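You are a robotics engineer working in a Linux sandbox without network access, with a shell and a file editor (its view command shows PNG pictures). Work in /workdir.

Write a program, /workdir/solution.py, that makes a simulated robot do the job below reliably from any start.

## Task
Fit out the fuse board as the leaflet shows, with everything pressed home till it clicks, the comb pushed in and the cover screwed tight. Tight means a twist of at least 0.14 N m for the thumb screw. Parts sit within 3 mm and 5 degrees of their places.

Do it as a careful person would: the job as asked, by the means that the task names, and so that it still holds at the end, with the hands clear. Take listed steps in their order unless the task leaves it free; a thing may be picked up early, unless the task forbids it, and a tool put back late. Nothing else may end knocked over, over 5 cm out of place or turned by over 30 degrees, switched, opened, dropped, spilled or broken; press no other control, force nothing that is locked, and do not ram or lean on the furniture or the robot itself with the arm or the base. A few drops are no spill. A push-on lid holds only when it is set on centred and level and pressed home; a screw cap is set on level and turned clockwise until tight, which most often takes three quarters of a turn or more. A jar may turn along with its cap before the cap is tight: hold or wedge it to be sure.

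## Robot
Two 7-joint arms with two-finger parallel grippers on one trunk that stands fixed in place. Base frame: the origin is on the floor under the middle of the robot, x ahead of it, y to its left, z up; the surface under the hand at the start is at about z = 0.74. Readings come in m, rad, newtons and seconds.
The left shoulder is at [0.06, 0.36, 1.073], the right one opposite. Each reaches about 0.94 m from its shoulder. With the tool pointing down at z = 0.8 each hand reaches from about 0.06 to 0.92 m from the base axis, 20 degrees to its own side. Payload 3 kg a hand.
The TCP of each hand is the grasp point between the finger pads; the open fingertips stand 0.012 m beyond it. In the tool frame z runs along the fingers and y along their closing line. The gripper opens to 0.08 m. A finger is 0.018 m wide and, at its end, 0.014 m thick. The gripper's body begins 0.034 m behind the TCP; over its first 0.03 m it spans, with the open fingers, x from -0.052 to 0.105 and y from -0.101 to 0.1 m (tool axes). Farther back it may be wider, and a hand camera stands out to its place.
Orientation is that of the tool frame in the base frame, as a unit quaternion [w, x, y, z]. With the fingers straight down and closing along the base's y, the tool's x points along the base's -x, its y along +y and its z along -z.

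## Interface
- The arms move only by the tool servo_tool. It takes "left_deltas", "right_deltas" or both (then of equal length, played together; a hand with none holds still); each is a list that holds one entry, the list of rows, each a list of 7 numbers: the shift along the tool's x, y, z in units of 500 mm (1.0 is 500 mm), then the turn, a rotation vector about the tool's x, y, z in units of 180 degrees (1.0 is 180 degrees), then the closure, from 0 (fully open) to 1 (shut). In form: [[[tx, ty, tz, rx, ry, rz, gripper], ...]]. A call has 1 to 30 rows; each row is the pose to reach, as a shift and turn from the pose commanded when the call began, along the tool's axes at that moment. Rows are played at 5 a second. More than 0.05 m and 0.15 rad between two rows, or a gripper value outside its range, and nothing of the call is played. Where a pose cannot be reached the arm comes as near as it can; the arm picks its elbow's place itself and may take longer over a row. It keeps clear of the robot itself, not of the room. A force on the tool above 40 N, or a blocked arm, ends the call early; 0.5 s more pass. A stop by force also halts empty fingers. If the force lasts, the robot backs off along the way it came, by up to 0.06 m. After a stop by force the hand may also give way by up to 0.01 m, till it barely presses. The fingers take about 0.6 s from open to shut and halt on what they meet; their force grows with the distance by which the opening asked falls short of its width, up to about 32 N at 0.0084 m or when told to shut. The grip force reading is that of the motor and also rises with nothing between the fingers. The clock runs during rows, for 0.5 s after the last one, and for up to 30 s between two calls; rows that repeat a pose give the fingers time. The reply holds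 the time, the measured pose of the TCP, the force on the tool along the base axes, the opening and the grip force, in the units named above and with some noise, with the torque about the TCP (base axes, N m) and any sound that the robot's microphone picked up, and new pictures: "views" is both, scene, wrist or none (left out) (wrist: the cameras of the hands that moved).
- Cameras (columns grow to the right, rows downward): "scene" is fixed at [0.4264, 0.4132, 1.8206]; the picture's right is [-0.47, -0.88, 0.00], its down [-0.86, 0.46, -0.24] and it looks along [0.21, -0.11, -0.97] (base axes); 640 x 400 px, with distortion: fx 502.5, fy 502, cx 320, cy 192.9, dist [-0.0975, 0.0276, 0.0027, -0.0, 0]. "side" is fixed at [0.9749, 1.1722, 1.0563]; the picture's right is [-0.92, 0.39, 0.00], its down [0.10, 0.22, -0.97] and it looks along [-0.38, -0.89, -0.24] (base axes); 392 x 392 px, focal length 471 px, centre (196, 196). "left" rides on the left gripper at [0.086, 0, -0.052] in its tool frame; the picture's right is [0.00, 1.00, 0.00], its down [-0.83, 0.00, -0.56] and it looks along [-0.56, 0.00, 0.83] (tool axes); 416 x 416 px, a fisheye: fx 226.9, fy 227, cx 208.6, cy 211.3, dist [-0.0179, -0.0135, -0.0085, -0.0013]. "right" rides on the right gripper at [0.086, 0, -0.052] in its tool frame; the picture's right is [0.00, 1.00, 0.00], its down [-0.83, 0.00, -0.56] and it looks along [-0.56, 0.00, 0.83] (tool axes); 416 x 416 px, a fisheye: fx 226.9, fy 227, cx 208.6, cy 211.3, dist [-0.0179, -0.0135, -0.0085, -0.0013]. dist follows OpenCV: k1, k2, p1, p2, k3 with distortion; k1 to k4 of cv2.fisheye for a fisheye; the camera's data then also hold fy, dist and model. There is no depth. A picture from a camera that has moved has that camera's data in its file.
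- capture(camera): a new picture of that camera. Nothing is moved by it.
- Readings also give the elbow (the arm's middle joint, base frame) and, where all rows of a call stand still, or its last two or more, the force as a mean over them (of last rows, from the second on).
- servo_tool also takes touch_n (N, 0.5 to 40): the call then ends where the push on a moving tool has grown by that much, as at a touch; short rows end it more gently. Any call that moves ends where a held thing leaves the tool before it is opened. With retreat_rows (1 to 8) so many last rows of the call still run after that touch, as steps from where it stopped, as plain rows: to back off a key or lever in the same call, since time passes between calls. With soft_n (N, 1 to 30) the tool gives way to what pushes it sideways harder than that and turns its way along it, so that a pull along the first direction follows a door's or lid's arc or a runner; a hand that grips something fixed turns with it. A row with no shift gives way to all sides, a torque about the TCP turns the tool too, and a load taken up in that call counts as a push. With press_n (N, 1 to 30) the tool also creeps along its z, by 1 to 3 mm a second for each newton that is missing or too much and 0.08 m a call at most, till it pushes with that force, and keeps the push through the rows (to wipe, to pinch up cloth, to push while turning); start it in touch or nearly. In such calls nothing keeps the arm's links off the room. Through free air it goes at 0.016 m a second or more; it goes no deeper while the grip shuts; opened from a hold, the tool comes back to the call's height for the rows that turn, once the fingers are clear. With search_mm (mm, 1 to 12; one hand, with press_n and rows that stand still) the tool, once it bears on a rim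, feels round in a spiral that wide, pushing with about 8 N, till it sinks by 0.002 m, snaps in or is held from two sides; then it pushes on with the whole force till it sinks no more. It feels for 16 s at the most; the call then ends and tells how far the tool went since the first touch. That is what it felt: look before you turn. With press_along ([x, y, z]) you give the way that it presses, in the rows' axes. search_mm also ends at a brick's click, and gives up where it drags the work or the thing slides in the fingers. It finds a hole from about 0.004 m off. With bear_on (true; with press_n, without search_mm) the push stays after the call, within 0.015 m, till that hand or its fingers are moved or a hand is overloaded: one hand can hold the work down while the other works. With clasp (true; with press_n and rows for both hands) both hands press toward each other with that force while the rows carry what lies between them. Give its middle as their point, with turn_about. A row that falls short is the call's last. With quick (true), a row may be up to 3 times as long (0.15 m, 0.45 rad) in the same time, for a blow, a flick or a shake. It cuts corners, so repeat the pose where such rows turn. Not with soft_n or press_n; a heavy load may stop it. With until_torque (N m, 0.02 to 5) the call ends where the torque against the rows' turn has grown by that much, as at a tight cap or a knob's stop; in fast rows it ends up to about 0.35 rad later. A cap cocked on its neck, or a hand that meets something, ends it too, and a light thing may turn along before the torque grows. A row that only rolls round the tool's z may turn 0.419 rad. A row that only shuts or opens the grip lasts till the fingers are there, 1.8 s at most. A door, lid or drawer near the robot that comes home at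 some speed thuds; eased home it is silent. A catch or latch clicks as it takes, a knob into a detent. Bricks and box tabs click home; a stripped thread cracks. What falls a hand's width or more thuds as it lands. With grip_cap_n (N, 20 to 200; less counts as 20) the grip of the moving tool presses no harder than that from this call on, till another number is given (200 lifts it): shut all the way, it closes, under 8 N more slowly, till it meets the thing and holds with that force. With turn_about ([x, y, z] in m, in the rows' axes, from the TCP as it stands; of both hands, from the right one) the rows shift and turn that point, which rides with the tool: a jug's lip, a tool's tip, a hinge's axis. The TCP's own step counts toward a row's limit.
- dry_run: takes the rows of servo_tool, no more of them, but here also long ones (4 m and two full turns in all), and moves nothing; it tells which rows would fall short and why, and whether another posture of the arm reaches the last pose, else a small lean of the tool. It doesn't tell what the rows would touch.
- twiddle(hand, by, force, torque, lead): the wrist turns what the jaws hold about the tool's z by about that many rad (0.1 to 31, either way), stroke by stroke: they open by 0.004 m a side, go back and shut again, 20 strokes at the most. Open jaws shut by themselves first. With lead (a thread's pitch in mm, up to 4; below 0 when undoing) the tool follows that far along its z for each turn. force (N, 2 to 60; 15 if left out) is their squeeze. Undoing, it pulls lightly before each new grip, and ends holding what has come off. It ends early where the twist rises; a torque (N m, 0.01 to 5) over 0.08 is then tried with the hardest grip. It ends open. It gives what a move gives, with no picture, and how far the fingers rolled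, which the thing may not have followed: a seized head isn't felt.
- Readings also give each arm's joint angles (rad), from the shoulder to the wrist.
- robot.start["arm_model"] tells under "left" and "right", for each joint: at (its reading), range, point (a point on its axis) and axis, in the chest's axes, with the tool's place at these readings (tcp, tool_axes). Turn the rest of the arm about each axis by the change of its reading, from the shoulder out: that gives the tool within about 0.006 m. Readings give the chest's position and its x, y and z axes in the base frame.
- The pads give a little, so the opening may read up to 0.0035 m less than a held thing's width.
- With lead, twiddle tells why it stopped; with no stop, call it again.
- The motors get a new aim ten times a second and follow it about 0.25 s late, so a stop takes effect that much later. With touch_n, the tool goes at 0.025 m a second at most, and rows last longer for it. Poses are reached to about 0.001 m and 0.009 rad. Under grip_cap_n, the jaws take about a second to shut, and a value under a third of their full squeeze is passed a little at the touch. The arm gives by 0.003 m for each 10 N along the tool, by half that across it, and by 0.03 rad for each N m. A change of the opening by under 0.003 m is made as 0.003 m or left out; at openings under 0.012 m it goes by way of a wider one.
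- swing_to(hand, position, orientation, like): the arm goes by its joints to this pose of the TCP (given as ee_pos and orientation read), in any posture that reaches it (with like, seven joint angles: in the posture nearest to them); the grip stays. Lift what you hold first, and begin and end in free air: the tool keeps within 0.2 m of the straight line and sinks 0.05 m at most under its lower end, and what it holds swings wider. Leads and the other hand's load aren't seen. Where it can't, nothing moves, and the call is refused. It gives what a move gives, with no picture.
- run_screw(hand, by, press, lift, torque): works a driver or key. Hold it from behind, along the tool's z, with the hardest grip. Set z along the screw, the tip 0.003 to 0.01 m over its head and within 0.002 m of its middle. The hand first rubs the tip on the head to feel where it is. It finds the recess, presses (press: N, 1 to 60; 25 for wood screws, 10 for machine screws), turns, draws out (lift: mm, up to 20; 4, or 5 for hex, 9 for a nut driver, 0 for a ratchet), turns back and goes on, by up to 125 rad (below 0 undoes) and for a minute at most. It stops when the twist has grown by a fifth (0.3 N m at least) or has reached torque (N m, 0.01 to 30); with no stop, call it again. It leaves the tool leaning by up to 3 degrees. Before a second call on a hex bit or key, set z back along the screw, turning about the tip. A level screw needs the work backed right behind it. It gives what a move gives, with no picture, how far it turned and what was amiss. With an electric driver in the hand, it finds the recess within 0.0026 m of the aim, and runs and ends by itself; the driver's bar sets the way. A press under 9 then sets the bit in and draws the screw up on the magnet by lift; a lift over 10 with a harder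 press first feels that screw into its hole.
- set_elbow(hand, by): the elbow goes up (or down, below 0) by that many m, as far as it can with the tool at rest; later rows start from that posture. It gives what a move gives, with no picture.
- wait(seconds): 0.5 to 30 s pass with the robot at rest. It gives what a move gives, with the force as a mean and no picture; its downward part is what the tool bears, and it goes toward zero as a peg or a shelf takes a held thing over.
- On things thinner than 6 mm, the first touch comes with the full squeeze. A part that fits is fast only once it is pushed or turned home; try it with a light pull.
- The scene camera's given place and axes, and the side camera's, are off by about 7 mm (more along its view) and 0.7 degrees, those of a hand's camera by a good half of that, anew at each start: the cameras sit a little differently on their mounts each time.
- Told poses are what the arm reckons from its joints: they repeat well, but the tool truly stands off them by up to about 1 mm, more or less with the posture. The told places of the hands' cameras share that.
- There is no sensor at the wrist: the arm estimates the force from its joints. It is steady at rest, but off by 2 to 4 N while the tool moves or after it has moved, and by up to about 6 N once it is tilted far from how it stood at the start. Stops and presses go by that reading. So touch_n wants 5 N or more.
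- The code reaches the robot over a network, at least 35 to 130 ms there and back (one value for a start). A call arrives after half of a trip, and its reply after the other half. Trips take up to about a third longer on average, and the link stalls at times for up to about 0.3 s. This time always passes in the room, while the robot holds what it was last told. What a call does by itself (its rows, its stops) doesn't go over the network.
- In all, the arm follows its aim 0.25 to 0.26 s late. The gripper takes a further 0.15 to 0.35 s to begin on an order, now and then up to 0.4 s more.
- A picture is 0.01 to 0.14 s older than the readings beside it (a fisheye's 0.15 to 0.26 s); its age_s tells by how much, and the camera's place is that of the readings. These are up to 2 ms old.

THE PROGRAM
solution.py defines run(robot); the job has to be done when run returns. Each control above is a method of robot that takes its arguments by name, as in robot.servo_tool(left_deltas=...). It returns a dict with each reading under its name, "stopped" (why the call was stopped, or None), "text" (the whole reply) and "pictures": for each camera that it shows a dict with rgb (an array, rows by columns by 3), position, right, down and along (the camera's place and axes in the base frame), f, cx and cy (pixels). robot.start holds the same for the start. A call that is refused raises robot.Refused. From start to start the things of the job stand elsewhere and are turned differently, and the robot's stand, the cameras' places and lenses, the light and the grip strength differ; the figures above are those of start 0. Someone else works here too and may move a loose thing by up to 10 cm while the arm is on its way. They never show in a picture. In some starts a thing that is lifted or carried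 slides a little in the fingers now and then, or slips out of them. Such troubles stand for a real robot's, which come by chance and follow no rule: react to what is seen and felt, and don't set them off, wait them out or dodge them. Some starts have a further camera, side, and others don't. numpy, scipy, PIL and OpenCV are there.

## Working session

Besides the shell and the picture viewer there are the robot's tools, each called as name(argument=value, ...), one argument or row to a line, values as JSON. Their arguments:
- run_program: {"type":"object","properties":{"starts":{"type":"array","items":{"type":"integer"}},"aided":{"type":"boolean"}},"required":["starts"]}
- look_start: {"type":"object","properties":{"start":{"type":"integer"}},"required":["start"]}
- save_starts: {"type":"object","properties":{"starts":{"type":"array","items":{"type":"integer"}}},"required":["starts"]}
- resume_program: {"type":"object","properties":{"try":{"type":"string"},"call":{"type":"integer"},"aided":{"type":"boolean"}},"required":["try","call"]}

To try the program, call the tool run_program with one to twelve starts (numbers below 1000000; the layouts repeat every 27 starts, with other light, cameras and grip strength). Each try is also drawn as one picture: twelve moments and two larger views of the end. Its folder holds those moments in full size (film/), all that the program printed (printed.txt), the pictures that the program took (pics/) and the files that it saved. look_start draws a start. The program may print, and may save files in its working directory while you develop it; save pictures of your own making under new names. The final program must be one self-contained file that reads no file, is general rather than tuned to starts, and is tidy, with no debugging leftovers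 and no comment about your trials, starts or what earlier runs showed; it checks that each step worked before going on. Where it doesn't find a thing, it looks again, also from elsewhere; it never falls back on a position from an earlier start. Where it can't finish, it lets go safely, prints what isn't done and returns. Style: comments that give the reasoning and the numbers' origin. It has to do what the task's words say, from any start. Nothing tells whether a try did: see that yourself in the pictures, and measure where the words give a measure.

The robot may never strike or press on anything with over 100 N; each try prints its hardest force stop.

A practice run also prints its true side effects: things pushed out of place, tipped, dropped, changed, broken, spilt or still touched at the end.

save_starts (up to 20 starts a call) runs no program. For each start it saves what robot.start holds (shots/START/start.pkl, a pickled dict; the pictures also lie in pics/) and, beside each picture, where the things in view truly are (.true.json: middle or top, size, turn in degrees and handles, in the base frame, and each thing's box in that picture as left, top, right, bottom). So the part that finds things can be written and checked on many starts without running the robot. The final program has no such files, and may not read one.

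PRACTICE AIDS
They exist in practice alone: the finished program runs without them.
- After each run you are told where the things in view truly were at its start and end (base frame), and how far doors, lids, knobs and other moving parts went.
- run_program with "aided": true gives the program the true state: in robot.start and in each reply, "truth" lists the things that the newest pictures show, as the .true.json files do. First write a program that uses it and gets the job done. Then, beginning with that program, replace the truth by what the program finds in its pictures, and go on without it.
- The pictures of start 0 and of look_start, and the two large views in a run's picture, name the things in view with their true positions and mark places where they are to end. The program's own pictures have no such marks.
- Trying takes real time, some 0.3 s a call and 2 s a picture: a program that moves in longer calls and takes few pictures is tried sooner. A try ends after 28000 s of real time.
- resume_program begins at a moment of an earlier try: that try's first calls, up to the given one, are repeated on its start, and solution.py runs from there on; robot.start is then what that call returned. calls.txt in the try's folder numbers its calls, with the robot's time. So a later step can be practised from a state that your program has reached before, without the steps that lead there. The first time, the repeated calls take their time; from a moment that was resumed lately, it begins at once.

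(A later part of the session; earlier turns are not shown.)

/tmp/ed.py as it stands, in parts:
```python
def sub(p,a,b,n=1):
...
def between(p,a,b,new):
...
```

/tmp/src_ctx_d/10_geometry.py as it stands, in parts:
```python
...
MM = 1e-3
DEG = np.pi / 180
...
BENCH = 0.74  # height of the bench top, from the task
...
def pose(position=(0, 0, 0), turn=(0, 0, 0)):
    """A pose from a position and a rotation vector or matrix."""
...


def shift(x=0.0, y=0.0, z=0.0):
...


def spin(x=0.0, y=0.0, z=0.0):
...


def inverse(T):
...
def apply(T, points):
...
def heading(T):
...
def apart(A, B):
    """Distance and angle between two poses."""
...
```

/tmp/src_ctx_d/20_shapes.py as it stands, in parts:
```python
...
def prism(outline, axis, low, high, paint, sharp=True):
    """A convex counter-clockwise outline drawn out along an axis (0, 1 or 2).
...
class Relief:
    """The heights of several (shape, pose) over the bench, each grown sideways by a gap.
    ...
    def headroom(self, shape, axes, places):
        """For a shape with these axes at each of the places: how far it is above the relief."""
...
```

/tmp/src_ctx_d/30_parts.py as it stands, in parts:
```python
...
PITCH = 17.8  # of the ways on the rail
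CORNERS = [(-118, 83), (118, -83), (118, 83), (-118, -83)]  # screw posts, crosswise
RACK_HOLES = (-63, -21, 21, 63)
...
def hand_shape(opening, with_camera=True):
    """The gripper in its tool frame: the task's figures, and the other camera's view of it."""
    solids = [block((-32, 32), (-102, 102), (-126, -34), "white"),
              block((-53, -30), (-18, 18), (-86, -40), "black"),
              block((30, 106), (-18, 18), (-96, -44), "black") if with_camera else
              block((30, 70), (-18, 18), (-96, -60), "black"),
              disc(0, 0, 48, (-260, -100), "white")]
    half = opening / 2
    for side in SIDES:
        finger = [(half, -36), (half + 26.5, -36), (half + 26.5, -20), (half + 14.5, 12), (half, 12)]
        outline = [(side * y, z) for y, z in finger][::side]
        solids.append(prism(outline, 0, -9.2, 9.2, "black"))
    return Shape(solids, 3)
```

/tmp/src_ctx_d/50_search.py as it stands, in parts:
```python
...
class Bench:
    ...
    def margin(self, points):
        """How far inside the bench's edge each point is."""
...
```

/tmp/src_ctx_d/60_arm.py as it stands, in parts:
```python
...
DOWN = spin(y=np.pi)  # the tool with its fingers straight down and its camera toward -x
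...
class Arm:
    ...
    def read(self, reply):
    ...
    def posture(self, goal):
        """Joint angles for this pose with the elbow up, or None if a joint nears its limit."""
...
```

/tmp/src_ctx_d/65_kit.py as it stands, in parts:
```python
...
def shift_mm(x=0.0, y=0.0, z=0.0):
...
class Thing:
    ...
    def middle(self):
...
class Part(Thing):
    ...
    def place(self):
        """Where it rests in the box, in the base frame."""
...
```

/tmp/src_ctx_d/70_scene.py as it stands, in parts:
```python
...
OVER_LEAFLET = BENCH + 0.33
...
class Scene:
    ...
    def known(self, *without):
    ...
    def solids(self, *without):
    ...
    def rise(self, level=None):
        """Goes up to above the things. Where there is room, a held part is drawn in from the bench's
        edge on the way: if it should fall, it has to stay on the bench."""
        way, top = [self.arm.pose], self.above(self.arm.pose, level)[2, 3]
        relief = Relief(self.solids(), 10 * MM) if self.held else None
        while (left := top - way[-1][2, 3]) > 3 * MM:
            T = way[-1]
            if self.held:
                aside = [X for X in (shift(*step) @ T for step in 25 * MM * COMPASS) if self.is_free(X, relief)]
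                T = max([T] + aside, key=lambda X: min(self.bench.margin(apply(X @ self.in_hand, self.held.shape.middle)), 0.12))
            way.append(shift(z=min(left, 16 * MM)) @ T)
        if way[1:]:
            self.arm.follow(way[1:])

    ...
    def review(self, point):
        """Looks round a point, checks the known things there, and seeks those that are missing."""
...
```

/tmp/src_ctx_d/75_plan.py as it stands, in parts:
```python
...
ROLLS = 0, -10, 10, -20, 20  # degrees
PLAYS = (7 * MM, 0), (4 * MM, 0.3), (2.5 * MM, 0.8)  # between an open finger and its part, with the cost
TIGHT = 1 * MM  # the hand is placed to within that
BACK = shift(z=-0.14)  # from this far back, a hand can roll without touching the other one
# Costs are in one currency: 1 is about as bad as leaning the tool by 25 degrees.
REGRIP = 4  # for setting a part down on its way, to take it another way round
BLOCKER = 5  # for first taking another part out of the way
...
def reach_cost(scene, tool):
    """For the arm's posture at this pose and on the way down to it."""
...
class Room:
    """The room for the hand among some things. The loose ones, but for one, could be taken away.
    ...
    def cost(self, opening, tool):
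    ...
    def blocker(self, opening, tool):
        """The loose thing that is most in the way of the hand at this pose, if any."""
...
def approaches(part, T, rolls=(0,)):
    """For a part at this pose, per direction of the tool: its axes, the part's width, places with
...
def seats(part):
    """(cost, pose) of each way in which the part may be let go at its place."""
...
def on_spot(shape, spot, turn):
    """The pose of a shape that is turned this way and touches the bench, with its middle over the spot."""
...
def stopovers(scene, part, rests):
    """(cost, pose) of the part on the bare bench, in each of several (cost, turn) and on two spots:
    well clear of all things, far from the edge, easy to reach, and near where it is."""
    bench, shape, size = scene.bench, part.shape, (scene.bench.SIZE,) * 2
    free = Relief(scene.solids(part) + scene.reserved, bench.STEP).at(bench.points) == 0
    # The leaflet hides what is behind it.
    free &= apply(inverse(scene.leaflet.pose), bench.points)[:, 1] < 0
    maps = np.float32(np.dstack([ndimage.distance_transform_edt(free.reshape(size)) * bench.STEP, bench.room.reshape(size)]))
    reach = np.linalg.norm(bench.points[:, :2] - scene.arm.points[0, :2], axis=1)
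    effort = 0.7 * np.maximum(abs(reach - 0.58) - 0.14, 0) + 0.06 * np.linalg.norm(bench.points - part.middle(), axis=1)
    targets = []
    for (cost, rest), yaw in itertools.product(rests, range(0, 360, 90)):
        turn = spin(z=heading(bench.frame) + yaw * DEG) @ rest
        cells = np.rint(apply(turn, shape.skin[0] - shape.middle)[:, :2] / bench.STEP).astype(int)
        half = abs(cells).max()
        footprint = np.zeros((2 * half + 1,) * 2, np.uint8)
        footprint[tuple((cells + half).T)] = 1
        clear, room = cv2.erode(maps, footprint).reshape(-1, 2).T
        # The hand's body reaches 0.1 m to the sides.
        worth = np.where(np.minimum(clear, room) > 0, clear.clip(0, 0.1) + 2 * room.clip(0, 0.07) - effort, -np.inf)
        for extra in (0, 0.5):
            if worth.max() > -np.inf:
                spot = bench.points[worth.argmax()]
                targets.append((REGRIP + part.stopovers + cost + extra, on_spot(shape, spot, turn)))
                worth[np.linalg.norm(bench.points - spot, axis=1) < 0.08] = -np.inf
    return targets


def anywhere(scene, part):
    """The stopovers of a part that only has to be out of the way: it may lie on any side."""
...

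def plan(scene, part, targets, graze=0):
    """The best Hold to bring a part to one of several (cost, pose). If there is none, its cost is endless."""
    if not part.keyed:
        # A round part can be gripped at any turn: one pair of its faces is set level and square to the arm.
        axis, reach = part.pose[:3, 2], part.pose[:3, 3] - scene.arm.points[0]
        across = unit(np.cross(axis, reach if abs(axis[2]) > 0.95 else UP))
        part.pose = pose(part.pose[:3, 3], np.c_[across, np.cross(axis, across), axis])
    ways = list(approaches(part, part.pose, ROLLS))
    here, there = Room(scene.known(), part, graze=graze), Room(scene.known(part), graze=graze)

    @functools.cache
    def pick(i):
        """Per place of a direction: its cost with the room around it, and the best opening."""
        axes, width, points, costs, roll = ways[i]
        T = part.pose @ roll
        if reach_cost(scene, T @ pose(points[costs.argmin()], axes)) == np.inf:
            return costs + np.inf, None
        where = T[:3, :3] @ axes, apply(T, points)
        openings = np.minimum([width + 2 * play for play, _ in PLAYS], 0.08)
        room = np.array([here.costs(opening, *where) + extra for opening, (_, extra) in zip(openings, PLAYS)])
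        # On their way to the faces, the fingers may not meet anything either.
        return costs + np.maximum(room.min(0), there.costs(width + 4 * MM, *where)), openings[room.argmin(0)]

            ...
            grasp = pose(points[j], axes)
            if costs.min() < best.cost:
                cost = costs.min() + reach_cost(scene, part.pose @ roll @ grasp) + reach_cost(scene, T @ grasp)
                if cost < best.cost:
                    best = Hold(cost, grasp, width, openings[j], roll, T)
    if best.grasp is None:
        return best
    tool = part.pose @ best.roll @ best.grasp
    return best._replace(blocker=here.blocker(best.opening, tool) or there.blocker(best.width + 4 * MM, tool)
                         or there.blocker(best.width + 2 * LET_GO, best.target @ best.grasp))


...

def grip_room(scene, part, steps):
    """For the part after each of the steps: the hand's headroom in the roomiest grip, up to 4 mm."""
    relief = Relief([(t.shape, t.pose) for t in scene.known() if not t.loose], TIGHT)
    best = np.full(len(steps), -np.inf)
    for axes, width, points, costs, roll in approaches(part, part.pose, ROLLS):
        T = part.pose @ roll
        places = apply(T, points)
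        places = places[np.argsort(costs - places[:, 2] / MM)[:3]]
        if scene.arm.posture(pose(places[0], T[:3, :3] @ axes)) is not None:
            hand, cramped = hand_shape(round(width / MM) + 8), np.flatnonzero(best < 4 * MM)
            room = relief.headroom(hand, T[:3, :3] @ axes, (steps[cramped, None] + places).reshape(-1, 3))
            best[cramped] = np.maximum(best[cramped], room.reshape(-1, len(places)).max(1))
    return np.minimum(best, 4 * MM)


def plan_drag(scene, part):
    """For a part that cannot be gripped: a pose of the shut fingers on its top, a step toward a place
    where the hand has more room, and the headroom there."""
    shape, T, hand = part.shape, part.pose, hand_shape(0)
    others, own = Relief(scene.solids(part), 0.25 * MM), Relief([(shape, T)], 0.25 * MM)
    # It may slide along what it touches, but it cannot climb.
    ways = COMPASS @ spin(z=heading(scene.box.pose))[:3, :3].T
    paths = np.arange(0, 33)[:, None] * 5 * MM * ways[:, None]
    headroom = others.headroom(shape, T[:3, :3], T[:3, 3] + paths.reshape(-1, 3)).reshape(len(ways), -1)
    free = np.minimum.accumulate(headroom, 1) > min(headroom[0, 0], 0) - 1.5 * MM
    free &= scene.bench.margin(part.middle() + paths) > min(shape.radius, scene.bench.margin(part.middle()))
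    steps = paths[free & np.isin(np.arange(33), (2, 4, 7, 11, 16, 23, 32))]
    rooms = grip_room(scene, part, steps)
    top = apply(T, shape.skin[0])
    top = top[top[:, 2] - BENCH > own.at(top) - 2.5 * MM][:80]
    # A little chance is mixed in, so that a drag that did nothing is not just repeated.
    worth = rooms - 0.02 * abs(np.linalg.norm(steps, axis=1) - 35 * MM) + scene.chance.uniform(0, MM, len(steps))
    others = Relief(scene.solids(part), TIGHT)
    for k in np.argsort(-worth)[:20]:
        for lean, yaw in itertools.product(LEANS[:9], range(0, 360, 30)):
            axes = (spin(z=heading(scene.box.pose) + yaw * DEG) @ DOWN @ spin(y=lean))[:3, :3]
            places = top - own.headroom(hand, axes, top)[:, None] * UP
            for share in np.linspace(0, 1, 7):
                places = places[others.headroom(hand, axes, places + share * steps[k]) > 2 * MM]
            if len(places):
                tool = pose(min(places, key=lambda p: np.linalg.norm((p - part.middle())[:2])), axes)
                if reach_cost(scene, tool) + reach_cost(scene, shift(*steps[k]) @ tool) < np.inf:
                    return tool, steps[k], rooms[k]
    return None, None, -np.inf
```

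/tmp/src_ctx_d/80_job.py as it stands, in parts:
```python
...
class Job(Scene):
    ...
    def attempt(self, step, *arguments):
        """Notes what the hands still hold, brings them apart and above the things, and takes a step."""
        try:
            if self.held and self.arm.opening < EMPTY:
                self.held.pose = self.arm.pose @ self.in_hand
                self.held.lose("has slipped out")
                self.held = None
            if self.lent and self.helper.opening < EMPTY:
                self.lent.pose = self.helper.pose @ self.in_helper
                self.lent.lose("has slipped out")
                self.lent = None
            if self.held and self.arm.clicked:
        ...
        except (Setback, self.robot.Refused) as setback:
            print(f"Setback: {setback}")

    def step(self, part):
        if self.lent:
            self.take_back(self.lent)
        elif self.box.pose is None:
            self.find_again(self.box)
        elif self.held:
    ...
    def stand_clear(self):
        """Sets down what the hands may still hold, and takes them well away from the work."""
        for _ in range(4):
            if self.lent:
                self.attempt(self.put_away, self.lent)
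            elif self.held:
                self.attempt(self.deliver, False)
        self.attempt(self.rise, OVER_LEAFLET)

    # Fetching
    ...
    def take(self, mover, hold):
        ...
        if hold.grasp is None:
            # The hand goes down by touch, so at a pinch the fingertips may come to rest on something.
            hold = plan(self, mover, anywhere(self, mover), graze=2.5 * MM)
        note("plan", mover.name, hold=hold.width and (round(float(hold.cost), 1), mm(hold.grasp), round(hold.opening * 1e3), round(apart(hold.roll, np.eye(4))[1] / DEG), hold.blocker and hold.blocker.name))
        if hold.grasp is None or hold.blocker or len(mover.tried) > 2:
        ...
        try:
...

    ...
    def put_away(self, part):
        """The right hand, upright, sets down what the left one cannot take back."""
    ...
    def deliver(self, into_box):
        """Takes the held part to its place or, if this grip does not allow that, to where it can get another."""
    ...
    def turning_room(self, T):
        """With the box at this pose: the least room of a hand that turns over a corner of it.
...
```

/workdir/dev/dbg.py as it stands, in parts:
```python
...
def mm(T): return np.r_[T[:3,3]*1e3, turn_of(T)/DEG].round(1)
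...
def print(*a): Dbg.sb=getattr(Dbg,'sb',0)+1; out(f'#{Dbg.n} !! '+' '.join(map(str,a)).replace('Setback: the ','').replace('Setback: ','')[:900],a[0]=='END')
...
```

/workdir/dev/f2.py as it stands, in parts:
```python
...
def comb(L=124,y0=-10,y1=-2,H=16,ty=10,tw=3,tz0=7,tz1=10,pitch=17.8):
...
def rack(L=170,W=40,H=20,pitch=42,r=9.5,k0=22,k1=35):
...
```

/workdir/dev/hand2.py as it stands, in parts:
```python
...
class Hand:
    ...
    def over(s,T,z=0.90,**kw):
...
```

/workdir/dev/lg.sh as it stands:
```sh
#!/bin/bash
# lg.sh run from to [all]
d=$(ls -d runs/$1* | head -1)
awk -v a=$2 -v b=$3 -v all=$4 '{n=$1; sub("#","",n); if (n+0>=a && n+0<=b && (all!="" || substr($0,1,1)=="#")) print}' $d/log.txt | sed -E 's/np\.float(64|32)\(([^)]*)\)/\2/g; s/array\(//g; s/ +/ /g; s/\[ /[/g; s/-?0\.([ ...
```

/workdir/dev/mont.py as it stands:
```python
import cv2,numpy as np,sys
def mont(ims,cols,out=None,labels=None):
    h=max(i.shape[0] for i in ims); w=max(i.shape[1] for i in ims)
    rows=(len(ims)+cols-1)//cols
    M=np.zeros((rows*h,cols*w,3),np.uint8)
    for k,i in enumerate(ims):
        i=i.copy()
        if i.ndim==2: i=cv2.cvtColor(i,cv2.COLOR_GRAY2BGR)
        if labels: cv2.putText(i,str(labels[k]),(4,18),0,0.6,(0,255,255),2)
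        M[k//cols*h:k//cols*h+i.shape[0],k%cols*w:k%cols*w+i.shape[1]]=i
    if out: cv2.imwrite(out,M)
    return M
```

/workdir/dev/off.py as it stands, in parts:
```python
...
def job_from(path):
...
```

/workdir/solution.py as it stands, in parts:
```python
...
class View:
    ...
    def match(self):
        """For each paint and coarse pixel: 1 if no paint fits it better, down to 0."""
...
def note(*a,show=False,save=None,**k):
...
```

```bash
cd /workdir; cat > /tmp/a1.py <<'EOF'
exec(open('/tmp/ed.py').read())
sub('src/30_parts.py','''        finger = [(half, -36), (half + 26.5, -36), (half + 26.5, -20), (half + 14.5, 12), (half, 12)]
        outline = [(side * y, z) for y, z in finger][::side]
        solids.append(prism(outline, 0, -9.2, 9.2, "black"))
''','''        # A finger's end is straight for 18 mm, and then widens. In the hand's own pictures, the hull counts.
        root = [(0, -36), (26.5, -36), (26.5, -20), (14.2, -6), (0, -6)]
        pieces = [root, [(0, -7), (14.2, -7), (14.2, 12), (0, 12)]] if with_camera else [root[:3] + [(14.5, 12), (0, 12)]]
        solids += [prism([(side * (half + y), z) for y, z in piece][::side], 0, -9.2, 9.2, "black") for piece in pieces]
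''')
sub('src/75_plan.py','PLAYS = (7 * MM, 0), (4 * MM, 0.3), (2.5 * MM, 0.8)  #','PLAYS = (7 * MM, 0), (4 * MM, 0.3), (2.5 * MM, 0.8), (1.5 * MM, 2.5)  #')
sub('src/80_job.py','''        for _ in range(4):
            if self.lent:
                self.attempt(self.put_away, self.lent)
            elif self.held:
                self.attempt(self.deliver, False)
        self.attempt(self.rise, OVER_LEAFLET)
''','''        def unload():
            if self.lent:
                self.put_away(self.lent)
            elif self.held:
                self.deliver(False)

        for _ in range(4):
            if self.lent or self.held:
                self.attempt(unload)
        self.attempt(self.rise, OVER_LEAFLET)
''')
EOF
python /tmp/a1.py; cat > /tmp/k1.py <<'EOF'
exec(open('/workdir/dev/off.py').read())
import re
VERBOSE=False
def truth_of(st,name): return [t for t in st['truth'] if name in t.get('name','')]
for f in sys.argv[1:]:
    job,V,st=job_from(f'/workdir/runs/{f}.pkl'); comb=job.parts[12]
    if comb.pose is None:
        job.look_round=lambda p:V
        job.review(st['point'])
    T=inverse(job.box.pose)@comb.pose
    print(f,'comb in box',mm(T),'middle',apply(T,comb.shape.middle)*1e3)
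    for g in (0,2.5*MM):
        t=time.time(); h=plan(job,comb,anywhere(job,comb),graze=g)
        print('  graze',g,h.width and (round(float(h.cost),1),mm(h.grasp),h.opening*1e3,round(apart(h.roll,np.eye(4))[1]/DEG)),round(time.time()-t,1))
    tool,step,room=plan_drag(job,comb); print('  drag',None if tool is None else (inverse(job.box.pose)[:3,:3]@step*1e3),room*1e3)
EOF
export OMP_NUM_THREADS=1 OPENBLAS_NUM_THREADS=1; python /tmp/k1.py 036_start9/review_0479 036_start9/review_0489 036_start9/review_0499 036_start9/review_0551 036_start3/review_0417 036_start3/review_0426 036_start3/review_0465
```

```text
036_start9/review_0479 comb in box [  9.  -83.3  24.1 -92.9  -5.4   4.7] middle [  8.1 -75.3  24. ]
  graze 0 None 4.6
  graze 0.0025 None 3.6
  drag [ 3.8  9.2 -0. ] -17.828899363393713
036_start9/review_0489 comb in box [  11.   -57.2   24.9   -6.7  126.8 -121.1] middle [ 11.8 -65.1  24.8]
  graze 0 None 5.0
  graze 0.0025 None 4.1
  drag [-7.1 -7.1  0. ] -5.298630576830998
036_start9/review_0499 comb in box [   7.1  -65.4   24.5   -5.9  123.7 -123.8] middle [  8.  -73.4  24.8]
  graze 0 None 3.6
  graze 0.0025 None 3.7
  drag [3.8 9.2 0. ] -17.659400370016677
036_start9/review_0551 comb in box [  7.5 -69.4  25.5 -92.   -5.1   4.5] middle [  6.6 -61.4  25.5]
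  graze 0 None 4.2
  graze 0.0025 None 4.3
  drag [ -0. -10.  -0.] -6.823821471344749
036_start3/review_0417 comb in box [  6.6 -60.4  23.7 -91.4  -0.6  -0.1] middle [  6.6 -52.4  23.8]
  graze 0 None 4.9
  graze 0.0025 None 4.7
  drag [ -0. -20.  -0.] -8.526340170957102
036_start3/review_0426 comb in box [  6.3 -59.7  23.9 -91.2  -0.2   0.3] middle [  6.2 -51.7  24.1]
  graze 0 None 4.5
  graze 0.0025 None 3.9
  drag [  0. -20.  -0.] -8.013613974476531
036_start3/review_0465 comb in box [  13.   -76.    19.8    0.3 -120.7  133. ] middle [ 13.  -84.   20.9]
  graze 0 None 4.4
  graze 0.0025 None 4.3
  drag [-9.2 -3.8 -0. ] 4.0
```

```bash
cd /workdir; cat > /tmp/k2.py <<'EOF'
exec(open('/workdir/dev/off.py').read())
job,V,st=job_from('/workdir/runs/036_start9/review_0489.pkl'); comb=job.parts[12]
things=[(t.shape,t.pose) for t in job.known() if not t.loose]
for tight in (1*MM,0.25*MM):
  relief=Relief(things,tight)
  for y in range(-60,-76,-1):
    comb.pose=job.box.pose@shift_mm(8.9,y-8,23)@spin(x=-np.pi/2)
    best={}
    for axes,width,points,costs,roll in approaches(comb,comb.pose,ROLLS):
        T=comb.pose@roll; a=round(apart(roll,np.eye(4))[1]/DEG)
        if job.arm.posture(pose(apply(T,points[0]),T[:3,:3]@axes)) is None: continue
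        for play in (1.5,2.5):
            r=relief.headroom(hand_shape(round(width/MM+2*play)),T[:3,:3]@axes,apply(T,points))
            best[a,play]=max(best.get((a,play),-1),r.max())
    print(tight*1e3,y,{k:round(v*1e3,1) for k,v in sorted(best.items())})
EOF
export OMP_NUM_THREADS=1 OPENBLAS_NUM_THREADS=1; python /tmp/k2.py; dev/ev.sh 036_start3 465 545 | cut -c1-170
```

```text
1.0 -60 {(0, 1.5): np.float64(-25.4), (0, 2.5): np.float64(-25.4), (10, 1.5): np.float64(-22.0), (10, 2.5): np.float64(-22.0), (20, 1.5): np.float64(-18.7), (20, 2.5): np.float64(-18.8)}
1.0 -61 {(0, 1.5): np.float64(-25.4), (0, 2.5): np.float64(-25.4), (10, 1.5): np.float64(-21.6), (10, 2.5): np.float64(-21.4), (20, 1.5): np.float64(-17.9), (20, 2.5): np.float64(-17.5)}
1.0 -62 {(0, 1.5): np.float64(-25.4), (0, 2.5): np.float64(-25.4), (10, 1.5): np.float64(-21.6), (10, 2.5): np.float64(-21.4), (20, 1.5): np.float64(-17.9), (20, 2.5): np.float64(-17.5)}
1.0 -63 {(0, 1.5): np.float64(-25.4), (0, 2.5): np.float64(-25.4), (10, 1.5): np.float64(-21.6), (10, 2.5): np.float64(-21.4), (20, 1.5): np.float64(-17.4), (20, 2.5): np.float64(-17.5)}
1.0 -64 {(0, 1.5): np.float64(-25.4), (0, 2.5): np.float64(-25.4), (10, 1.5): np.float64(-21.3), (10, 2.5): np.float64(-21.4), (20, 1.5): np.float64(-17.3), (20, 2.5): np.float64(-16.9)}
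1.0 -65 {(0, 1.5): np.float64(-25.4), (0, 2.5): np.float64(-25.4), (10, 1.5): np.float64(-21.2), (10, 2.5): np.float64(-21.1), (20, 1.5): np.float64(-0.4), (20, 2.5): np.float64(-16.9)}
1.0 -66 {(0, 1.5): np.float64(-6.2), (0, 2.5): np.float64(-25.4), (10, 1.5): np.float64(2.6), (10, 2.5): np.float64(-21.1), (20, 1.5): np.float64(-2.8), (20, 2.5): np.float64(-6.0)}
1.0 -67 {(0, 1.5): np.float64(-4.7), (0, 2.5): np.float64(-5.2), (10, 1.5): np.float64(-2.4), (10, 2.5): np.float64(-8.0), (20, 1.5): np.float64(-5.5), (20, 2.5): np.float64(-9.1)}
1.0 -68 {(0, 1.5): np.float64(-5.2), (0, 2.5): np.float64(-5.2), (10, 1.5): np.float64(-7.3), (10, 2.5): np.float64(-8.0), (20, 1.5): np.float64(-7.9), (20, 2.5): np.float64(-10.7)}
1.0 -69 {(0, 1.5): np.float64(-5.2), (0, 2.5): np.float64(-5.2), (10, 1.5): np.float64(-7.9), (10, 2.5): np.float64(-8.0), (20, 1.5): np.float64(-10.2), (20, 2.5): np.float64(-12.2)}
1.0 -70 {(0, 1.5): np.float64(-5.2), (0, 2.5): np.float64(-5.2), (10, 1.5): np.float64(-7.9), (10, 2.5): np.float64(-8.0), (20, 1.5): np.float64(-11.9), (20, 2.5): np.float64(-12.2)}
1.0 -71 {(0, 1.5): np.float64(-5.2), (0, 2.5): np.float64(-5.2), (10, 1.5): np.float64(-7.9), (10, 2.5): np.float64(-8.0), (20, 1.5): np.float64(-11.9), (20, 2.5): np.float64(-12.2)}
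1.0 -72 {(0, 1.5): np.float64(-5.2), (0, 2.5): np.float64(-5.2), (10, 1.5): np.float64(-7.9), (10, 2.5): np.float64(-7.8), (20, 1.5): np.float64(-11.9), (20, 2.5): np.float64(-12.2)}
1.0 -73 {(0, 1.5): np.float64(-5.2), (0, 2.5): np.float64(-5.2), (10, 1.5): np.float64(-7.6), (10, 2.5): np.float64(-7.7), (20, 1.5): np.float64(-11.9), (20, 2.5): np.float64(-11.8)}
1.0 -74 {(0, 1.5): np.float64(-5.2), (0, 2.5): np.float64(-5.2), (10, 1.5): np.float64(-7.6), (10, 2.5): np.float64(-7.1), (20, 1.5): np.float64(-11.8), (20, 2.5): np.float64(-11.8)}
1.0 -75 {(0, 1.5): np.float64(-5.2), (0, 2.5): np.float64(-5.2), (10, 1.5): np.float64(-7.1), (10, 2.5): np.float64(-7.1), (20, 1.5): np.float64(-11.3), (20, 2.5): np.float64(-10.4)}
0.25 -60 {(0, 1.5): np.float64(-25.4), (0, 2.5): np.float64(-25.4), (10, 1.5): np.float64(-21.6), (10, 2.5): np.float64(-22.0), (20, 1.5): np.float64(-17.9), (20, 2.5): np.float64(-17.5)}
0.25 -61 {(0, 1.5): np.float64(-25.4), (0, 2.5): np.float64(-25.4), (10, 1.5): np.float64(-21.6), (10, 2.5): np.float64(-21.4), (20, 1.5): np.float64(-17.9), (20, 2.5): np.float64(-17.5)}
0.25 -62 {(0, 1.5): np.float64(-25.4), (0, 2.5): np.float64(-25.4), (10, 1.5): np.float64(-21.6), (10, 2.5): np.float64(-21.4), (20, 1.5): np.float64(-17.4), (20, 2.5): np.float64(-17.5)}
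0.25 -63 {(0, 1.5): np.float64(-25.4), (0, 2.5): np.float64(-25.4), (10, 1.5): np.float64(-21.3), (10, 2.5): np.float64(-21.4), (20, 1.5): np.float64(-17.3), (20, 2.5): np.float64(-16.9)}
0.25 -64 {(0, 1.5): np.float64(-25.4), (0, 2.5): np.float64(-25.4), (10, 1.5): np.float64(-21.2), (10, 2.5): np.float64(-21.3), (20, 1.5): np.float64(4.5), (20, 2.5): np.float64(-16.9)}
0.25 -65 {(0, 1.5): np.float64(-6.2), (0, 2.5): np.float64(-25.4), (10, 1.5): np.float64(4.1), (10, 2.5): np.float64(-21.1), (20, 1.5): np.float64(2.6), (20, 2.5): np.float64(-0.7)}
0.25 -66 {(0, 1.5): np.float64(-4.2), (0, 2.5): np.float64(-6.2), (10, 1.5): np.float64(4.1), (10, 2.5): np.float64(2.4), (20, 1.5): np.float64(-0.2), (20, 2.5): np.float64(-2.2)}
0.25 -67 {(0, 1.5): np.float64(-3.7), (0, 2.5): np.float64(-5.2), (10, 1.5): np.float64(2.6), (10, 2.5): np.float64(-2.5), (20, 1.5): np.float64(-2.6), (20, 2.5): np.float64(-5.9)}
0.25 -68 {(0, 1.5): np.float64(-4.2), (0, 2.5): np.float64(-5.2), (10, 1.5): np.float64(-2.4), (10, 2.5): np.float64(-7.4), (20, 1.5): np.float64(-5.4), (20, 2.5): np.float64(-8.2)}
0.25 -69 {(0, 1.5): np.float64(-5.2), (0, 2.5): np.float64(-5.2), (10, 1.5): np.float64(-7.3), (10, 2.5): np.float64(-8.0), (20, 1.5): np.float64(-7.9), (20, 2.5): np.float64(-10.6)}
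0.25 -70 {(0, 1.5): np.float64(-5.2), (0, 2.5): np.float64(-5.2), (10, 1.5): np.float64(-7.9), (10, 2.5): np.float64(-8.0), (20, 1.5): np.float64(-11.3), (20, 2.5): np.float64(-12.2)}
0.25 -71 {(0, 1.5): np.float64(-5.2), (0, 2.5): np.float64(-5.2), (10, 1.5): np.float64(-7.9), (10, 2.5): np.float64(-7.8), (20, 1.5): np.float64(-11.9), (20, 2.5): np.float64(-12.2)}
0.25 -72 {(0, 1.5): np.float64(-5.2), (0, 2.5): np.float64(-5.2), (10, 1.5): np.float64(-7.6), (10, 2.5): np.float64(-7.7), (20, 1.5): np.float64(-11.9), (20, 2.5): np.float64(-11.8)}
0.25 -73 {(0, 1.5): np.float64(-5.2), (0, 2.5): np.float64(-5.2), (10, 1.5): np.float64(-7.6), (10, 2.5): np.float64(-7.1), (20, 1.5): np.float64(-11.8), (20, 2.5): np.float64(-11.8)}
0.25 -74 {(0, 1.5): np.float64(-5.2), (0, 2.5): np.float64(-5.2), (10, 1.5): np.float64(-7.1), (10, 2.5): np.float64(-7.1), (20, 1.5): np.float64(-11.3), (20, 2.5): np.float64(-10.4)}
0.25 -75 {(0, 1.5): np.float64(-5.2), (0, 2.5): np.float64(-5.2), (10, 1.5): np.float64(-7.1), (10, 2.5): np.float64(-7.1), (20, 1.5): np.float64(-10.4), (20, 2.5): np.float64(-10.4)}
#465 seek comb 0.89 [630 312 759 -79 -33 35]
#465 plan comb None
#465 drag comb tool=[628 310 783 69 166 0 ] step=[3 9 0 ] room=4.0
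#475 seek comb 0.86 [635 317 760 -82 -34 35]
#475 plan comb None
#475 drag comb tool=[639 320 783 69 166 0 ] step=[-9 -3 0 ] room=4.0
#486 seek comb 0.83 [622 330 766 43 17 42]
#486 plan comb None
#486 drag comb tool=[627 321 790 166 68 0 ] step=[-24 -24 0 ] room=-13.22
#498 seek comb 0.89 [614 292 767 -122 -49 23]
#498 plan comb None
#498 drag comb tool=[611 295 786 69 166 0 ] step=[24 24 0 ] room=-12.35
#508 seek comb 0.96 [611 308 753 -38 60 -127]
#508 plan comb None
#508 drag comb tool=[596 291 790 166 68 0 ] step=[14 -14 0 ] room=3.64
#520 seek comb 1.01 [617 300 755 -44 58 -125]
#520 plan comb None
#520 drag comb tool=[585 272 799 166 68 0 ] step=[14 -14 0 ] room=4.0
#532 seek comb 1.06 [632 291 757 -83 -33 58]
#532 plan comb (23 [-65 -3 8 15 119 119]) 30 20)
#534 !! comb is not where it was
#542 seek comb 1.05 [618 298 757 -63 90 -96]
#542 plan comb (21 [65 -13 8 11 -121 -121]) 24 10)
```

```bash
cd /workdir; cat > /tmp/a2.py <<'EOF'
exec(open('/tmp/ed.py').read())
P='src/75_plan.py'
sub(P,'''TIGHT = 1 * MM  # the hand is placed to within that
''','''TIGHT = 1 * MM  # the hand is placed to within that
# It goes down by touch, so at a pinch it may brush past things, and its fingertips may come to rest on them.
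PINCH = dict(tight=0.25 * MM, graze=1.5 * MM)
''')
sub(P,'def plan(scene, part, targets, graze=0):','def plan(scene, part, targets, **leeway):')
sub(P,'Room(scene.known(), part, graze=graze), Room(scene.known(part), graze=graze)','Room(scene.known(), part, **leeway), Room(scene.known(part), **leeway)')
sub(P,'there.costs(width + 4 * MM, *where))','there.costs(openings[-1], *where))')
sub(P,'there.blocker(best.width + 4 * MM, tool)','there.blocker(best.width + 2 * PLAYS[-1][0], tool)')
between(P,'def grip_room(','def plan_drag(','''def grip_room(scene, part, steps, play, tight):
    """For the part after each of the steps: the hand's headroom in the roomiest grip, up to 4 mm."""
    relief = Relief([(t.shape, t.pose) for t in scene.known() if not t.loose], tight)
    best = np.full(len(steps), -np.inf)
    for axes, width, points, costs, roll in approaches(part, part.pose, ROLLS):
        T = part.pose @ roll
        places = apply(T, points)
        places = places[np.argsort(costs - places[:, 2] / MM)[:3]]
        if scene.arm.posture(pose(places[0], T[:3, :3] @ axes)) is not None:
            hand, cramped = hand_shape(round((width + 2 * play) / MM)), np.flatnonzero(best < 4 * MM)
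            room = relief.headroom(hand, T[:3, :3] @ axes, (steps[cramped, None] + places).reshape(-1, 3))
            best[cramped] = np.maximum(best[cramped], room.reshape(-1, len(places)).max(1))
    return np.minimum(best, 4 * MM)


''')
sub(P,'''    steps = paths[free & np.isin(np.arange(33), (2, 4, 7, 11, 16, 23, 32))]
    rooms = grip_room(scene, part, steps)
''','''    steps = paths[free & np.isin(np.arange(33), (1, 2, 3, 4, 7, 11, 16, 23, 32))]
    rooms = grip_room(scene, part, steps, 4 * MM, TIGHT)
    if not (rooms > 0).any():
        rooms = grip_room(scene, part, steps, PLAYS[-1][0], PINCH["tight"]) - 4 * MM
''')
sub('src/80_job.py','''            # The hand goes down by touch, so at a pinch the fingertips may come to rest on something.
            hold = plan(self, mover, anywhere(self, mover), graze=2.5 * MM)
''','''            hold = plan(self, mover, anywhere(self, mover), **PINCH)
''')
sub(P,'graze=1.5 * MM','graze=1.75 * MM')
sub('/tmp/k1.py','for g in (0,2.5*MM):','for g in ({},PINCH):'); sub('/tmp/k1.py','graze=g)','**g)'); sub('/tmp/k1.py',"'  graze',g,","'  pinch',bool(g),")
EOF
python /tmp/a2.py; export OMP_NUM_THREADS=1 OPENBLAS_NUM_THREADS=1; python /tmp/k1.py 036_start9/review_0479 036_start9/review_0489 036_start9/review_0499 036_start9/review_0551 036_start3/review_0417 036_start3/review_0426 &
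cat > /tmp/k3.py <<'EOF'
exec(open('/workdir/dev/off.py').read())
job,V,st=job_from('/workdir/runs/036_start14/review_0693.pkl')
job.look_round=lambda p:V; job.review(st['point'])
s=job.parts[19]; print('screw',mm(s.pose),'axis',s.pose[:3,2]*10,'middle',s.middle()*1e3,'margin',job.bench.margin(s.middle()), 'rack',mm(job.rack.pose),'box',mm(job.box.pose), 'r',np.linalg.norm(s.middle()[:2]-job.arm.points[0,:2]))
for r in np.arange(0.76,1.1,0.02):
    row=[]
    for lean in (0,20,32,45,58,70):
        T=shift(*job.arm.points[0,:2],BENCH+0.025)@spin(z=0.15)@shift(x=r)@spin(y=-lean*DEG)@DOWN
        q=job.arm.posture(T); row.append('  -  ' if q is None else f'{q[3]:.2f}{"" if reach_cost(job,T)<np.inf else "x"}')
    print(round(r,2),row)
EOF
python /tmp/k3.py > /tmp/k3.out; wait; cat /tmp/k3.out
```

```text
036_start9/review_0479 comb in box [  9.  -83.3  24.1 -92.9  -5.4   4.7] middle [  8.1 -75.3  24. ]
  pinch False None 3.3
  pinch True None 3.6
  drag [-0. 10.  0.] -0.861316410742493
036_start9/review_0489 comb in box [  11.   -57.2   24.9   -6.7  126.8 -121.1] middle [ 11.8 -65.1  24.8]
  pinch False None 4.5
  pinch True (18.5, array([  0. , -18.8,   8. , -90. ,   0.2,  -0.2]), np.float64(19.0), 10) 4.8
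  drag [-5. -0.  0.] -1.979707048873621
036_start9/review_0499 comb in box [   7.1  -65.4   24.5   -5.9  123.7 -123.8] middle [  8.  -73.4  24.8]
  pinch False None 5.1
  pinch True (17.7, array([-59.5, -13.7,   8. ,   0.8, 126.9, 126.9]), np.float64(19.0), 10) 5.1
  drag [0. 5. 0.] -1.0922315700077032
036_start9/review_0551 comb in box [  7.5 -69.4  25.5 -92.   -5.1   4.5] middle [  6.6 -61.4  25.5]
  pinch False None 5.4
  pinch True (17.5, array([-54. , -16.8,   8. , -90. ,  -0.2,   0.2]), np.float64(19.0), 10) 5.3
  drag [-0. -5. -0.] -2.000797313625898
036_start3/review_0417 comb in box [  6.6 -60.4  23.7 -91.4  -0.6  -0.1] middle [  6.6 -52.4  23.8]
  pinch False None 5.1
  pinch True None 4.5
  drag [ -0. -15.  -0.] -2.522402764000172
036_start3/review_0426 comb in box [  6.3 -59.7  23.9 -91.2  -0.2   0.3] middle [  6.2 -51.7  24.1]
  pinch False None 5.4
  pinch True None 5.1
  drag [  5.7 -13.9  -0. ] -1.9671740417080938
screw [ 977.   508.4  749.9   34.4 -106.8 -106.8] axis [-5.8  8.1 -0. ] middle [967.9 521.  749.9] margin 0.26082028015870556 rack [809.6 622.  740.   -0.    0.   36.2] box [ 686.6  264.6  740.    -0.    -0.  -137.6] r 0.9220879575981786
0.76 ['1.14', '1.52', '1.63', '1.67', '  -  ', '  -  ']
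0.78 ['0.94', '1.40', '1.52', '1.57', '  -  ', '  -  ']
0.8 ['  -  ', '1.27', '1.41', '1.47', '  -  ', '  -  ']
0.82 ['  -  ', '1.12', '1.29', '1.35x', '1.31x', '  -  ']
0.84 ['  -  ', '0.92', '1.14', '1.22x', '1.17x', '  -  ']
0.86 ['  -  ', '  -  ', '0.95', '1.06x', '1.01x', '0.77x']
0.88 ['  -  ', '  -  ', '0.58', '0.83x', '0.75x', '  -  ']
0.9 ['  -  ', '  -  ', '  -  ', '  -  ', '  -  ', '  -  ']
0.92 ['  -  ', '  -  ', '  -  ', '  -  ', '  -  ', '  -  ']
0.94 ['  -  ', '  -  ', '  -  ', '  -  ', '  -  ', '  -  ']
0.96 ['  -  ', '  -  ', '  -  ', '  -  ', '  -  ', '  -  ']
0.98 ['  -  ', '  -  ', '  -  ', '  -  ', '  -  ', '  -  ']
1.0 ['  -  ', '  -  ', '  -  ', '  -  ', '  -  ', '  -  ']
1.02 ['  -  ', '  -  ', '  -  ', '  -  ', '  -  ', '  -  ']
1.04 ['  -  ', '  -  ', '  -  ', '  -  ', '  -  ', '  -  ']
1.06 ['  -  ', '  -  ', '  -  ', '  -  ', '  -  ', '  -  ']
1.08 ['  -  ', '  -  ', '  -  ', '  -  ', '  -  ', '  -  ']
1.1 ['  -  ', '  -  ', '  -  ', '  -  ', '  -  ', '  -  ']
```

```bash
cd /workdir; dev/ev.sh 036_start1 590 700 | cut -c1-170; cat > /tmp/k4.py <<'EOF'
exec(open('/workdir/dev/off.py').read())
job,V,st=job_from('/workdir/runs/036_start1/review_0616.pkl')
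job.look_round=lambda p:V; job.review(st['point'])
s=[p for p in job.parts[16:] if not p.home and p.pose is not None and abs(p.pose[2,2])<0.5][0]
sh=job.arm.points[0]
print(s.name,mm(s.pose),'axis',s.pose[:3,2]*10,'box',mm(job.box.pose),'seat',mm(s.place()),'r',np.linalg.norm((s.place()[:3,3]-sh)[:2]))
spot=s.middle()
for spot in [spot]+[apply(T,s.shape.middle) for c,T in stopovers(job,s,s.rests[:1])[:2]]:
  b=np.arctan2(*(spot-sh)[1::-1]); row=[]
  for a in range(0,360,30):
    s.pose=on_spot(s.shape,spot*(1,1,0),spin(z=b+a*DEG)@spin(y=-np.pi/2))   # shank outward at a=0
    t=time.time(); h=plan(job,s,seats(s)); row.append(round(float(h.cost),1))
  print(spot*1e3,round(np.linalg.norm((spot-sh)[:2]),2),row,round(time.time()-t,1))
EOF
export OMP_NUM_THREADS=1 OPENBLAS_NUM_THREADS=1; python /tmp/k4.py
```

```text
#597 seek thumb screw 3 1.06 [665 506 749 86 31 31]
#597 plan thumb screw 3 (11 [0 -4 20 -69 69 69]) 34 0)
#607 set down thumb screw 3 at=[677 509 749 -41 100 -100]
#616 seek thumb screw 3 1.0 [678 511 751 98 9.2 58]
#616 plan thumb screw 3 (12 [0 -4 20 -67 67 70]) 34 0)
#626 set down thumb screw 3 at=[675 510 749 -41 100 -100]
#635 seek thumb screw 3 1.12 [677 510 749 85 34 34]
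#635 plan thumb screw 3 (13 [0 -4 20 -69 69 69]) 34 0)
#645 set down thumb screw 3 at=[676 509 750 -41 100 -100]
#654 seek thumb screw 3 1.07 [676 509 749 85 34 34]
#654 plan thumb screw 3 (14 [0 -4 20 -69 69 69]) 34 0)
#664 set down thumb screw 3 at=[675 509 750 -41 101 -100]
#673 seek thumb screw 3 1.17 [675 509 749 85 34 34]
#673 plan thumb screw 3 (14 [1 -1 15 -58 15 140 ]) 34 0)
#685 set down thumb screw 3 at=[426 119 759 113 -87 95]
#696 seek thumb screw 3 1.36 [422 123 749 85 34 34]
#697 plan thumb screw 3 (10 [0 -4 20 -69 69 69]) 34 0)
thumb screw 3 [678.4 511.3 751.1  98.6   9.2  58.7] axis [ 6.9 -7.2 -0.5] box [ 678.5  230.8  740.     0.    -0.  -133.3] seat [ 657.9   88.   793.6    0.    -0.  -133.3] r 0.6568003685956436
[689.2 500.1 750.3] 0.64 [inf, inf, inf, inf, inf, inf, inf, inf, inf, inf, inf, inf] 1.7
[687.  498.8 749.1] 0.64 [inf, inf, inf, inf, inf, inf, inf, inf, inf, inf, inf, inf] 2.7
[767.  458.8 749.1] 0.71 [inf, inf, inf, inf, inf, inf, inf, inf, inf, inf, inf, inf] 1.5
```

```bash
cd /workdir; cat > /tmp/k5.py <<'EOF'
exec(open('/workdir/dev/off.py').read())
job,V,st=job_from('/workdir/runs/036_start1/review_0616.pkl')
job.look_round=lambda p:V; job.review(st['point'])
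s=job.parts[18]; sh=job.arm.points[0]
print('leaflet',mm(job.leaflet.pose),'room',job.turning_room(job.box.pose))
room=Room(job.known(s))
for k in range(16,20):
  p=job.parts[k]; T=job.box.pose@p.seat@shift_mm(z=4.2)
  print(p.name,mm(T)[:3])
  for lean in (-58,-45,-32,32,45,58):
    row=''
    for a in range(0,360,15):
        tool=T@shift_mm(z=27)@spin(z=a*DEG)@DOWN@spin(y=lean*DEG)
        c=room.cost(0.025,tool); r=reach_cost(job,tool)
        row+= ('#' if c>=5 else 'r' if r==np.inf else 'o')
    print('  ',lean,row)
print('pick')
spot=s.middle(); b=np.arctan2(*(spot-sh)[1::-1])
for lean in (-58,-45,-32,32,45,58):
  for dz in (2,5,8):
    row=''
    for a in range(0,360,15):
        tool=shift(*spot[:2],BENCH+(10+dz)*MM)@spin(z=b+a*DEG)@DOWN@spin(y=lean*DEG)
        c=room.cost(0.028,tool); r=reach_cost(job,tool)
        row+= ('#' if c>=5 else 'r' if r==np.inf else 'o')
    print('  ',lean,dz,row)
EOF
export OMP_NUM_THREADS=1 OPENBLAS_NUM_THREADS=1; python /tmp/k5.py
```

```text
leaflet [ 806.6  142.9  740.    -0.     0.  -135.1] room 0.018351015
thumb screw 1 [819.9 259.6 793.6]
   -58 rr######################
   -45 rro###########r#######rr
   -32 rrooo#########or#####rrr
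   32 oooorrrrrrrrrroooooroooo
   45 o#o#####r#rrrro#######o#
   58 ############rr##########
thumb screw 2 [537.2 201.9 793.6]
   -58 ###oooorrorrrr##########
   -45 ##ooooorrrrrrrrr########
   -32 ##ooooooorrrrrrrr#######
   32 oooooooooooooooooooooooo
   45 oooo######ooo#ooooorrooo
   58 oo#############oooorrooo
thumb screw 3 [657.9  88.  793.6]
   -58 ###########r############
   -45 #########rrrr###########
   -32 ########oooorrrr#####oo#
   32 oooooooooooooooooooooooo
   45 o###########ooo######ooo
   58 #######################o
thumb screw 4 [699.2 373.6 793.6]
   -58 oooooooorr#############r
   -45 oooooooorrr###########ro
   -32 ooooooooooo#########oooo
   32 oooooooooooooooooooorooo
   45 o#########rooooooooorrr#
   58 ###########roooooooorr##
pick
   -58 2 ########################
   -58 5 ########################
   -58 8 ########################
   -45 2 ########################
   -45 5 ########################
   -45 8 ########################
   -32 2 ########################
   -32 5 ########################
   -32 8 ########################
   32 2 ########################
   32 5 ########################
   32 8 oooooooooooro##oooooo##o
   45 2 ########################
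   45 5 ########################
   45 8 rroooo#oooorr###o##o###r
   58 2 ########################
   58 5 ########################
   58 8 ########################
```

```bash
cd /workdir; cat > /tmp/a3.py <<'EOF'
exec(open('/tmp/ed.py').read())
P='src/75_plan.py'
sub(P,'''    for (cost, rest), yaw in itertools.product(rests, range(0, 360, 90)):
        turn = spin(z=heading(bench.frame) + yaw * DEG) @ rest
''','''    for (cost, rest), quarter in itertools.product(rests, range(4)):
        turn = spin(z=heading(bench.frame) + quarter * np.pi / 2) @ rest
        # For a round part, the point of a stopover is another heading.
        cost += 0 if part.keyed or quarter == part.stopovers % 4 else 1.5
''')
sub('src/30_parts.py','CORNERS = [(-118, 83), (118, -83), (118, 83), (-118, -83)]  # screw posts, crosswise',
 '# The screw posts. Those at the back come first: at the front, there is room to fit a screw that has fallen over.\nCORNERS = [(-118, 83), (118, 83), (118, -83), (-118, -83)]')
sub('src/70_scene.py','''        """Goes up to above the things. Where there is room, a held part is drawn in from the bench's
        edge on the way: if it should fall, it has to stay on the bench."""
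''','''        """Goes up to above the things. Where there is room, a held part is drawn in on the way:
        if it should fall, it has to stay on the bench and within the arm's reach of 0.87 m."""
        def safety(tool):
            middle = apply(tool @ self.in_hand, self.held.shape.middle)
            return min(self.bench.margin(middle), 0.87 - np.linalg.norm((middle - self.arm.points[0])[:2]), 0.12)

''')
sub('src/70_scene.py','key=lambda X: min(self.bench.margin(apply(X @ self.in_hand, self.held.shape.middle)), 0.12))','key=safety)')
sub('src/80_job.py','''            print(f"Setback: {setback}")
''','''            print(f"Setback: {setback}")
        except (ValueError, IndexError) as error:
            # Pictures or plans that leave nothing to choose from are no reason to stop with a part in the hand.
            print(f"Setback: {error!r}")
            note("EXCEPTION", trace=traceback.format_exc()[-700:].replace("\\n", " | "))
''')
EOF
python /tmp/a3.py; cat > dev/final.py <<'EOF'
import glob,re,ast
txt=''.join(open(f).read() for f in sorted(glob.glob('/workdir/src/[1-8]*.py')))
txt=''.join(l for l in txt.splitlines(True) if not re.match(r'\s*(note|snap|keep)\(',l))
compile(txt,'s','exec'); open('/workdir/solution.py','w').write(txt); print(len(txt.splitlines()),'lines; longest',max(map(len,txt.splitlines())))
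EOF
python dev/final.py; python -m pyflakes solution.py 2>&1 | head; grep -n "CORNERS" src/*.py | cut -c1-150; cat src/10_geometry.py | head -40; python dev/mk.py dev/m1.py
```

```text
2601 lines; longest 133
python3.13: No module named pyflakes
src/30_parts.py:10:CORNERS = [(-118, 83), (118, 83), (118, -83), (-118, -83)]
src/30_parts.py:33:    for x, y in CORNERS:
src/30_parts.py:84:    solids += [disc(x, y, 2.6, inlay(31), "black", 8) for x, y in CORNERS]
src/65_kit.py:227:            *(Screw(f"thumb screw {number}", box, corner) for number, corner in enumerate(CORNERS, 1))]
src/80_job.py:481:        corners = apply(T, np.array([(x, y, 118) for x, y in CORNERS]) * MM)
import collections
import contextlib
import functools
import itertools
import re

import cv2
import numpy as np
from scipy import ndimage
from scipy.spatial.transform import Rotation

MM = 1e-3
DEG = np.pi / 180
UP = np.array([0.0, 0.0, 1.0])
BENCH = 0.74  # height of the bench top, from the task


# --------------------------------------------------------------------------------------
# Poses: 4 x 4 matrices, in metres.
# --------------------------------------------------------------------------------------

def pose(position=(0, 0, 0), turn=(0, 0, 0)):
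    """A pose from a position and a rotation vector or matrix."""
    T = np.eye(4)
    T[:3, :3] = turn if np.ndim(turn) == 2 else Rotation.from_rotvec(turn).as_matrix()
    T[:3, 3] = position
    return T


def shift(x=0.0, y=0.0, z=0.0):
    return pose((x, y, z))


def spin(x=0.0, y=0.0, z=0.0):
    return pose(turn=(x, y, z))


def inverse(T):
    return pose(-T[:3, :3].T @ T[:3, 3], T[:3, :3].T)
```

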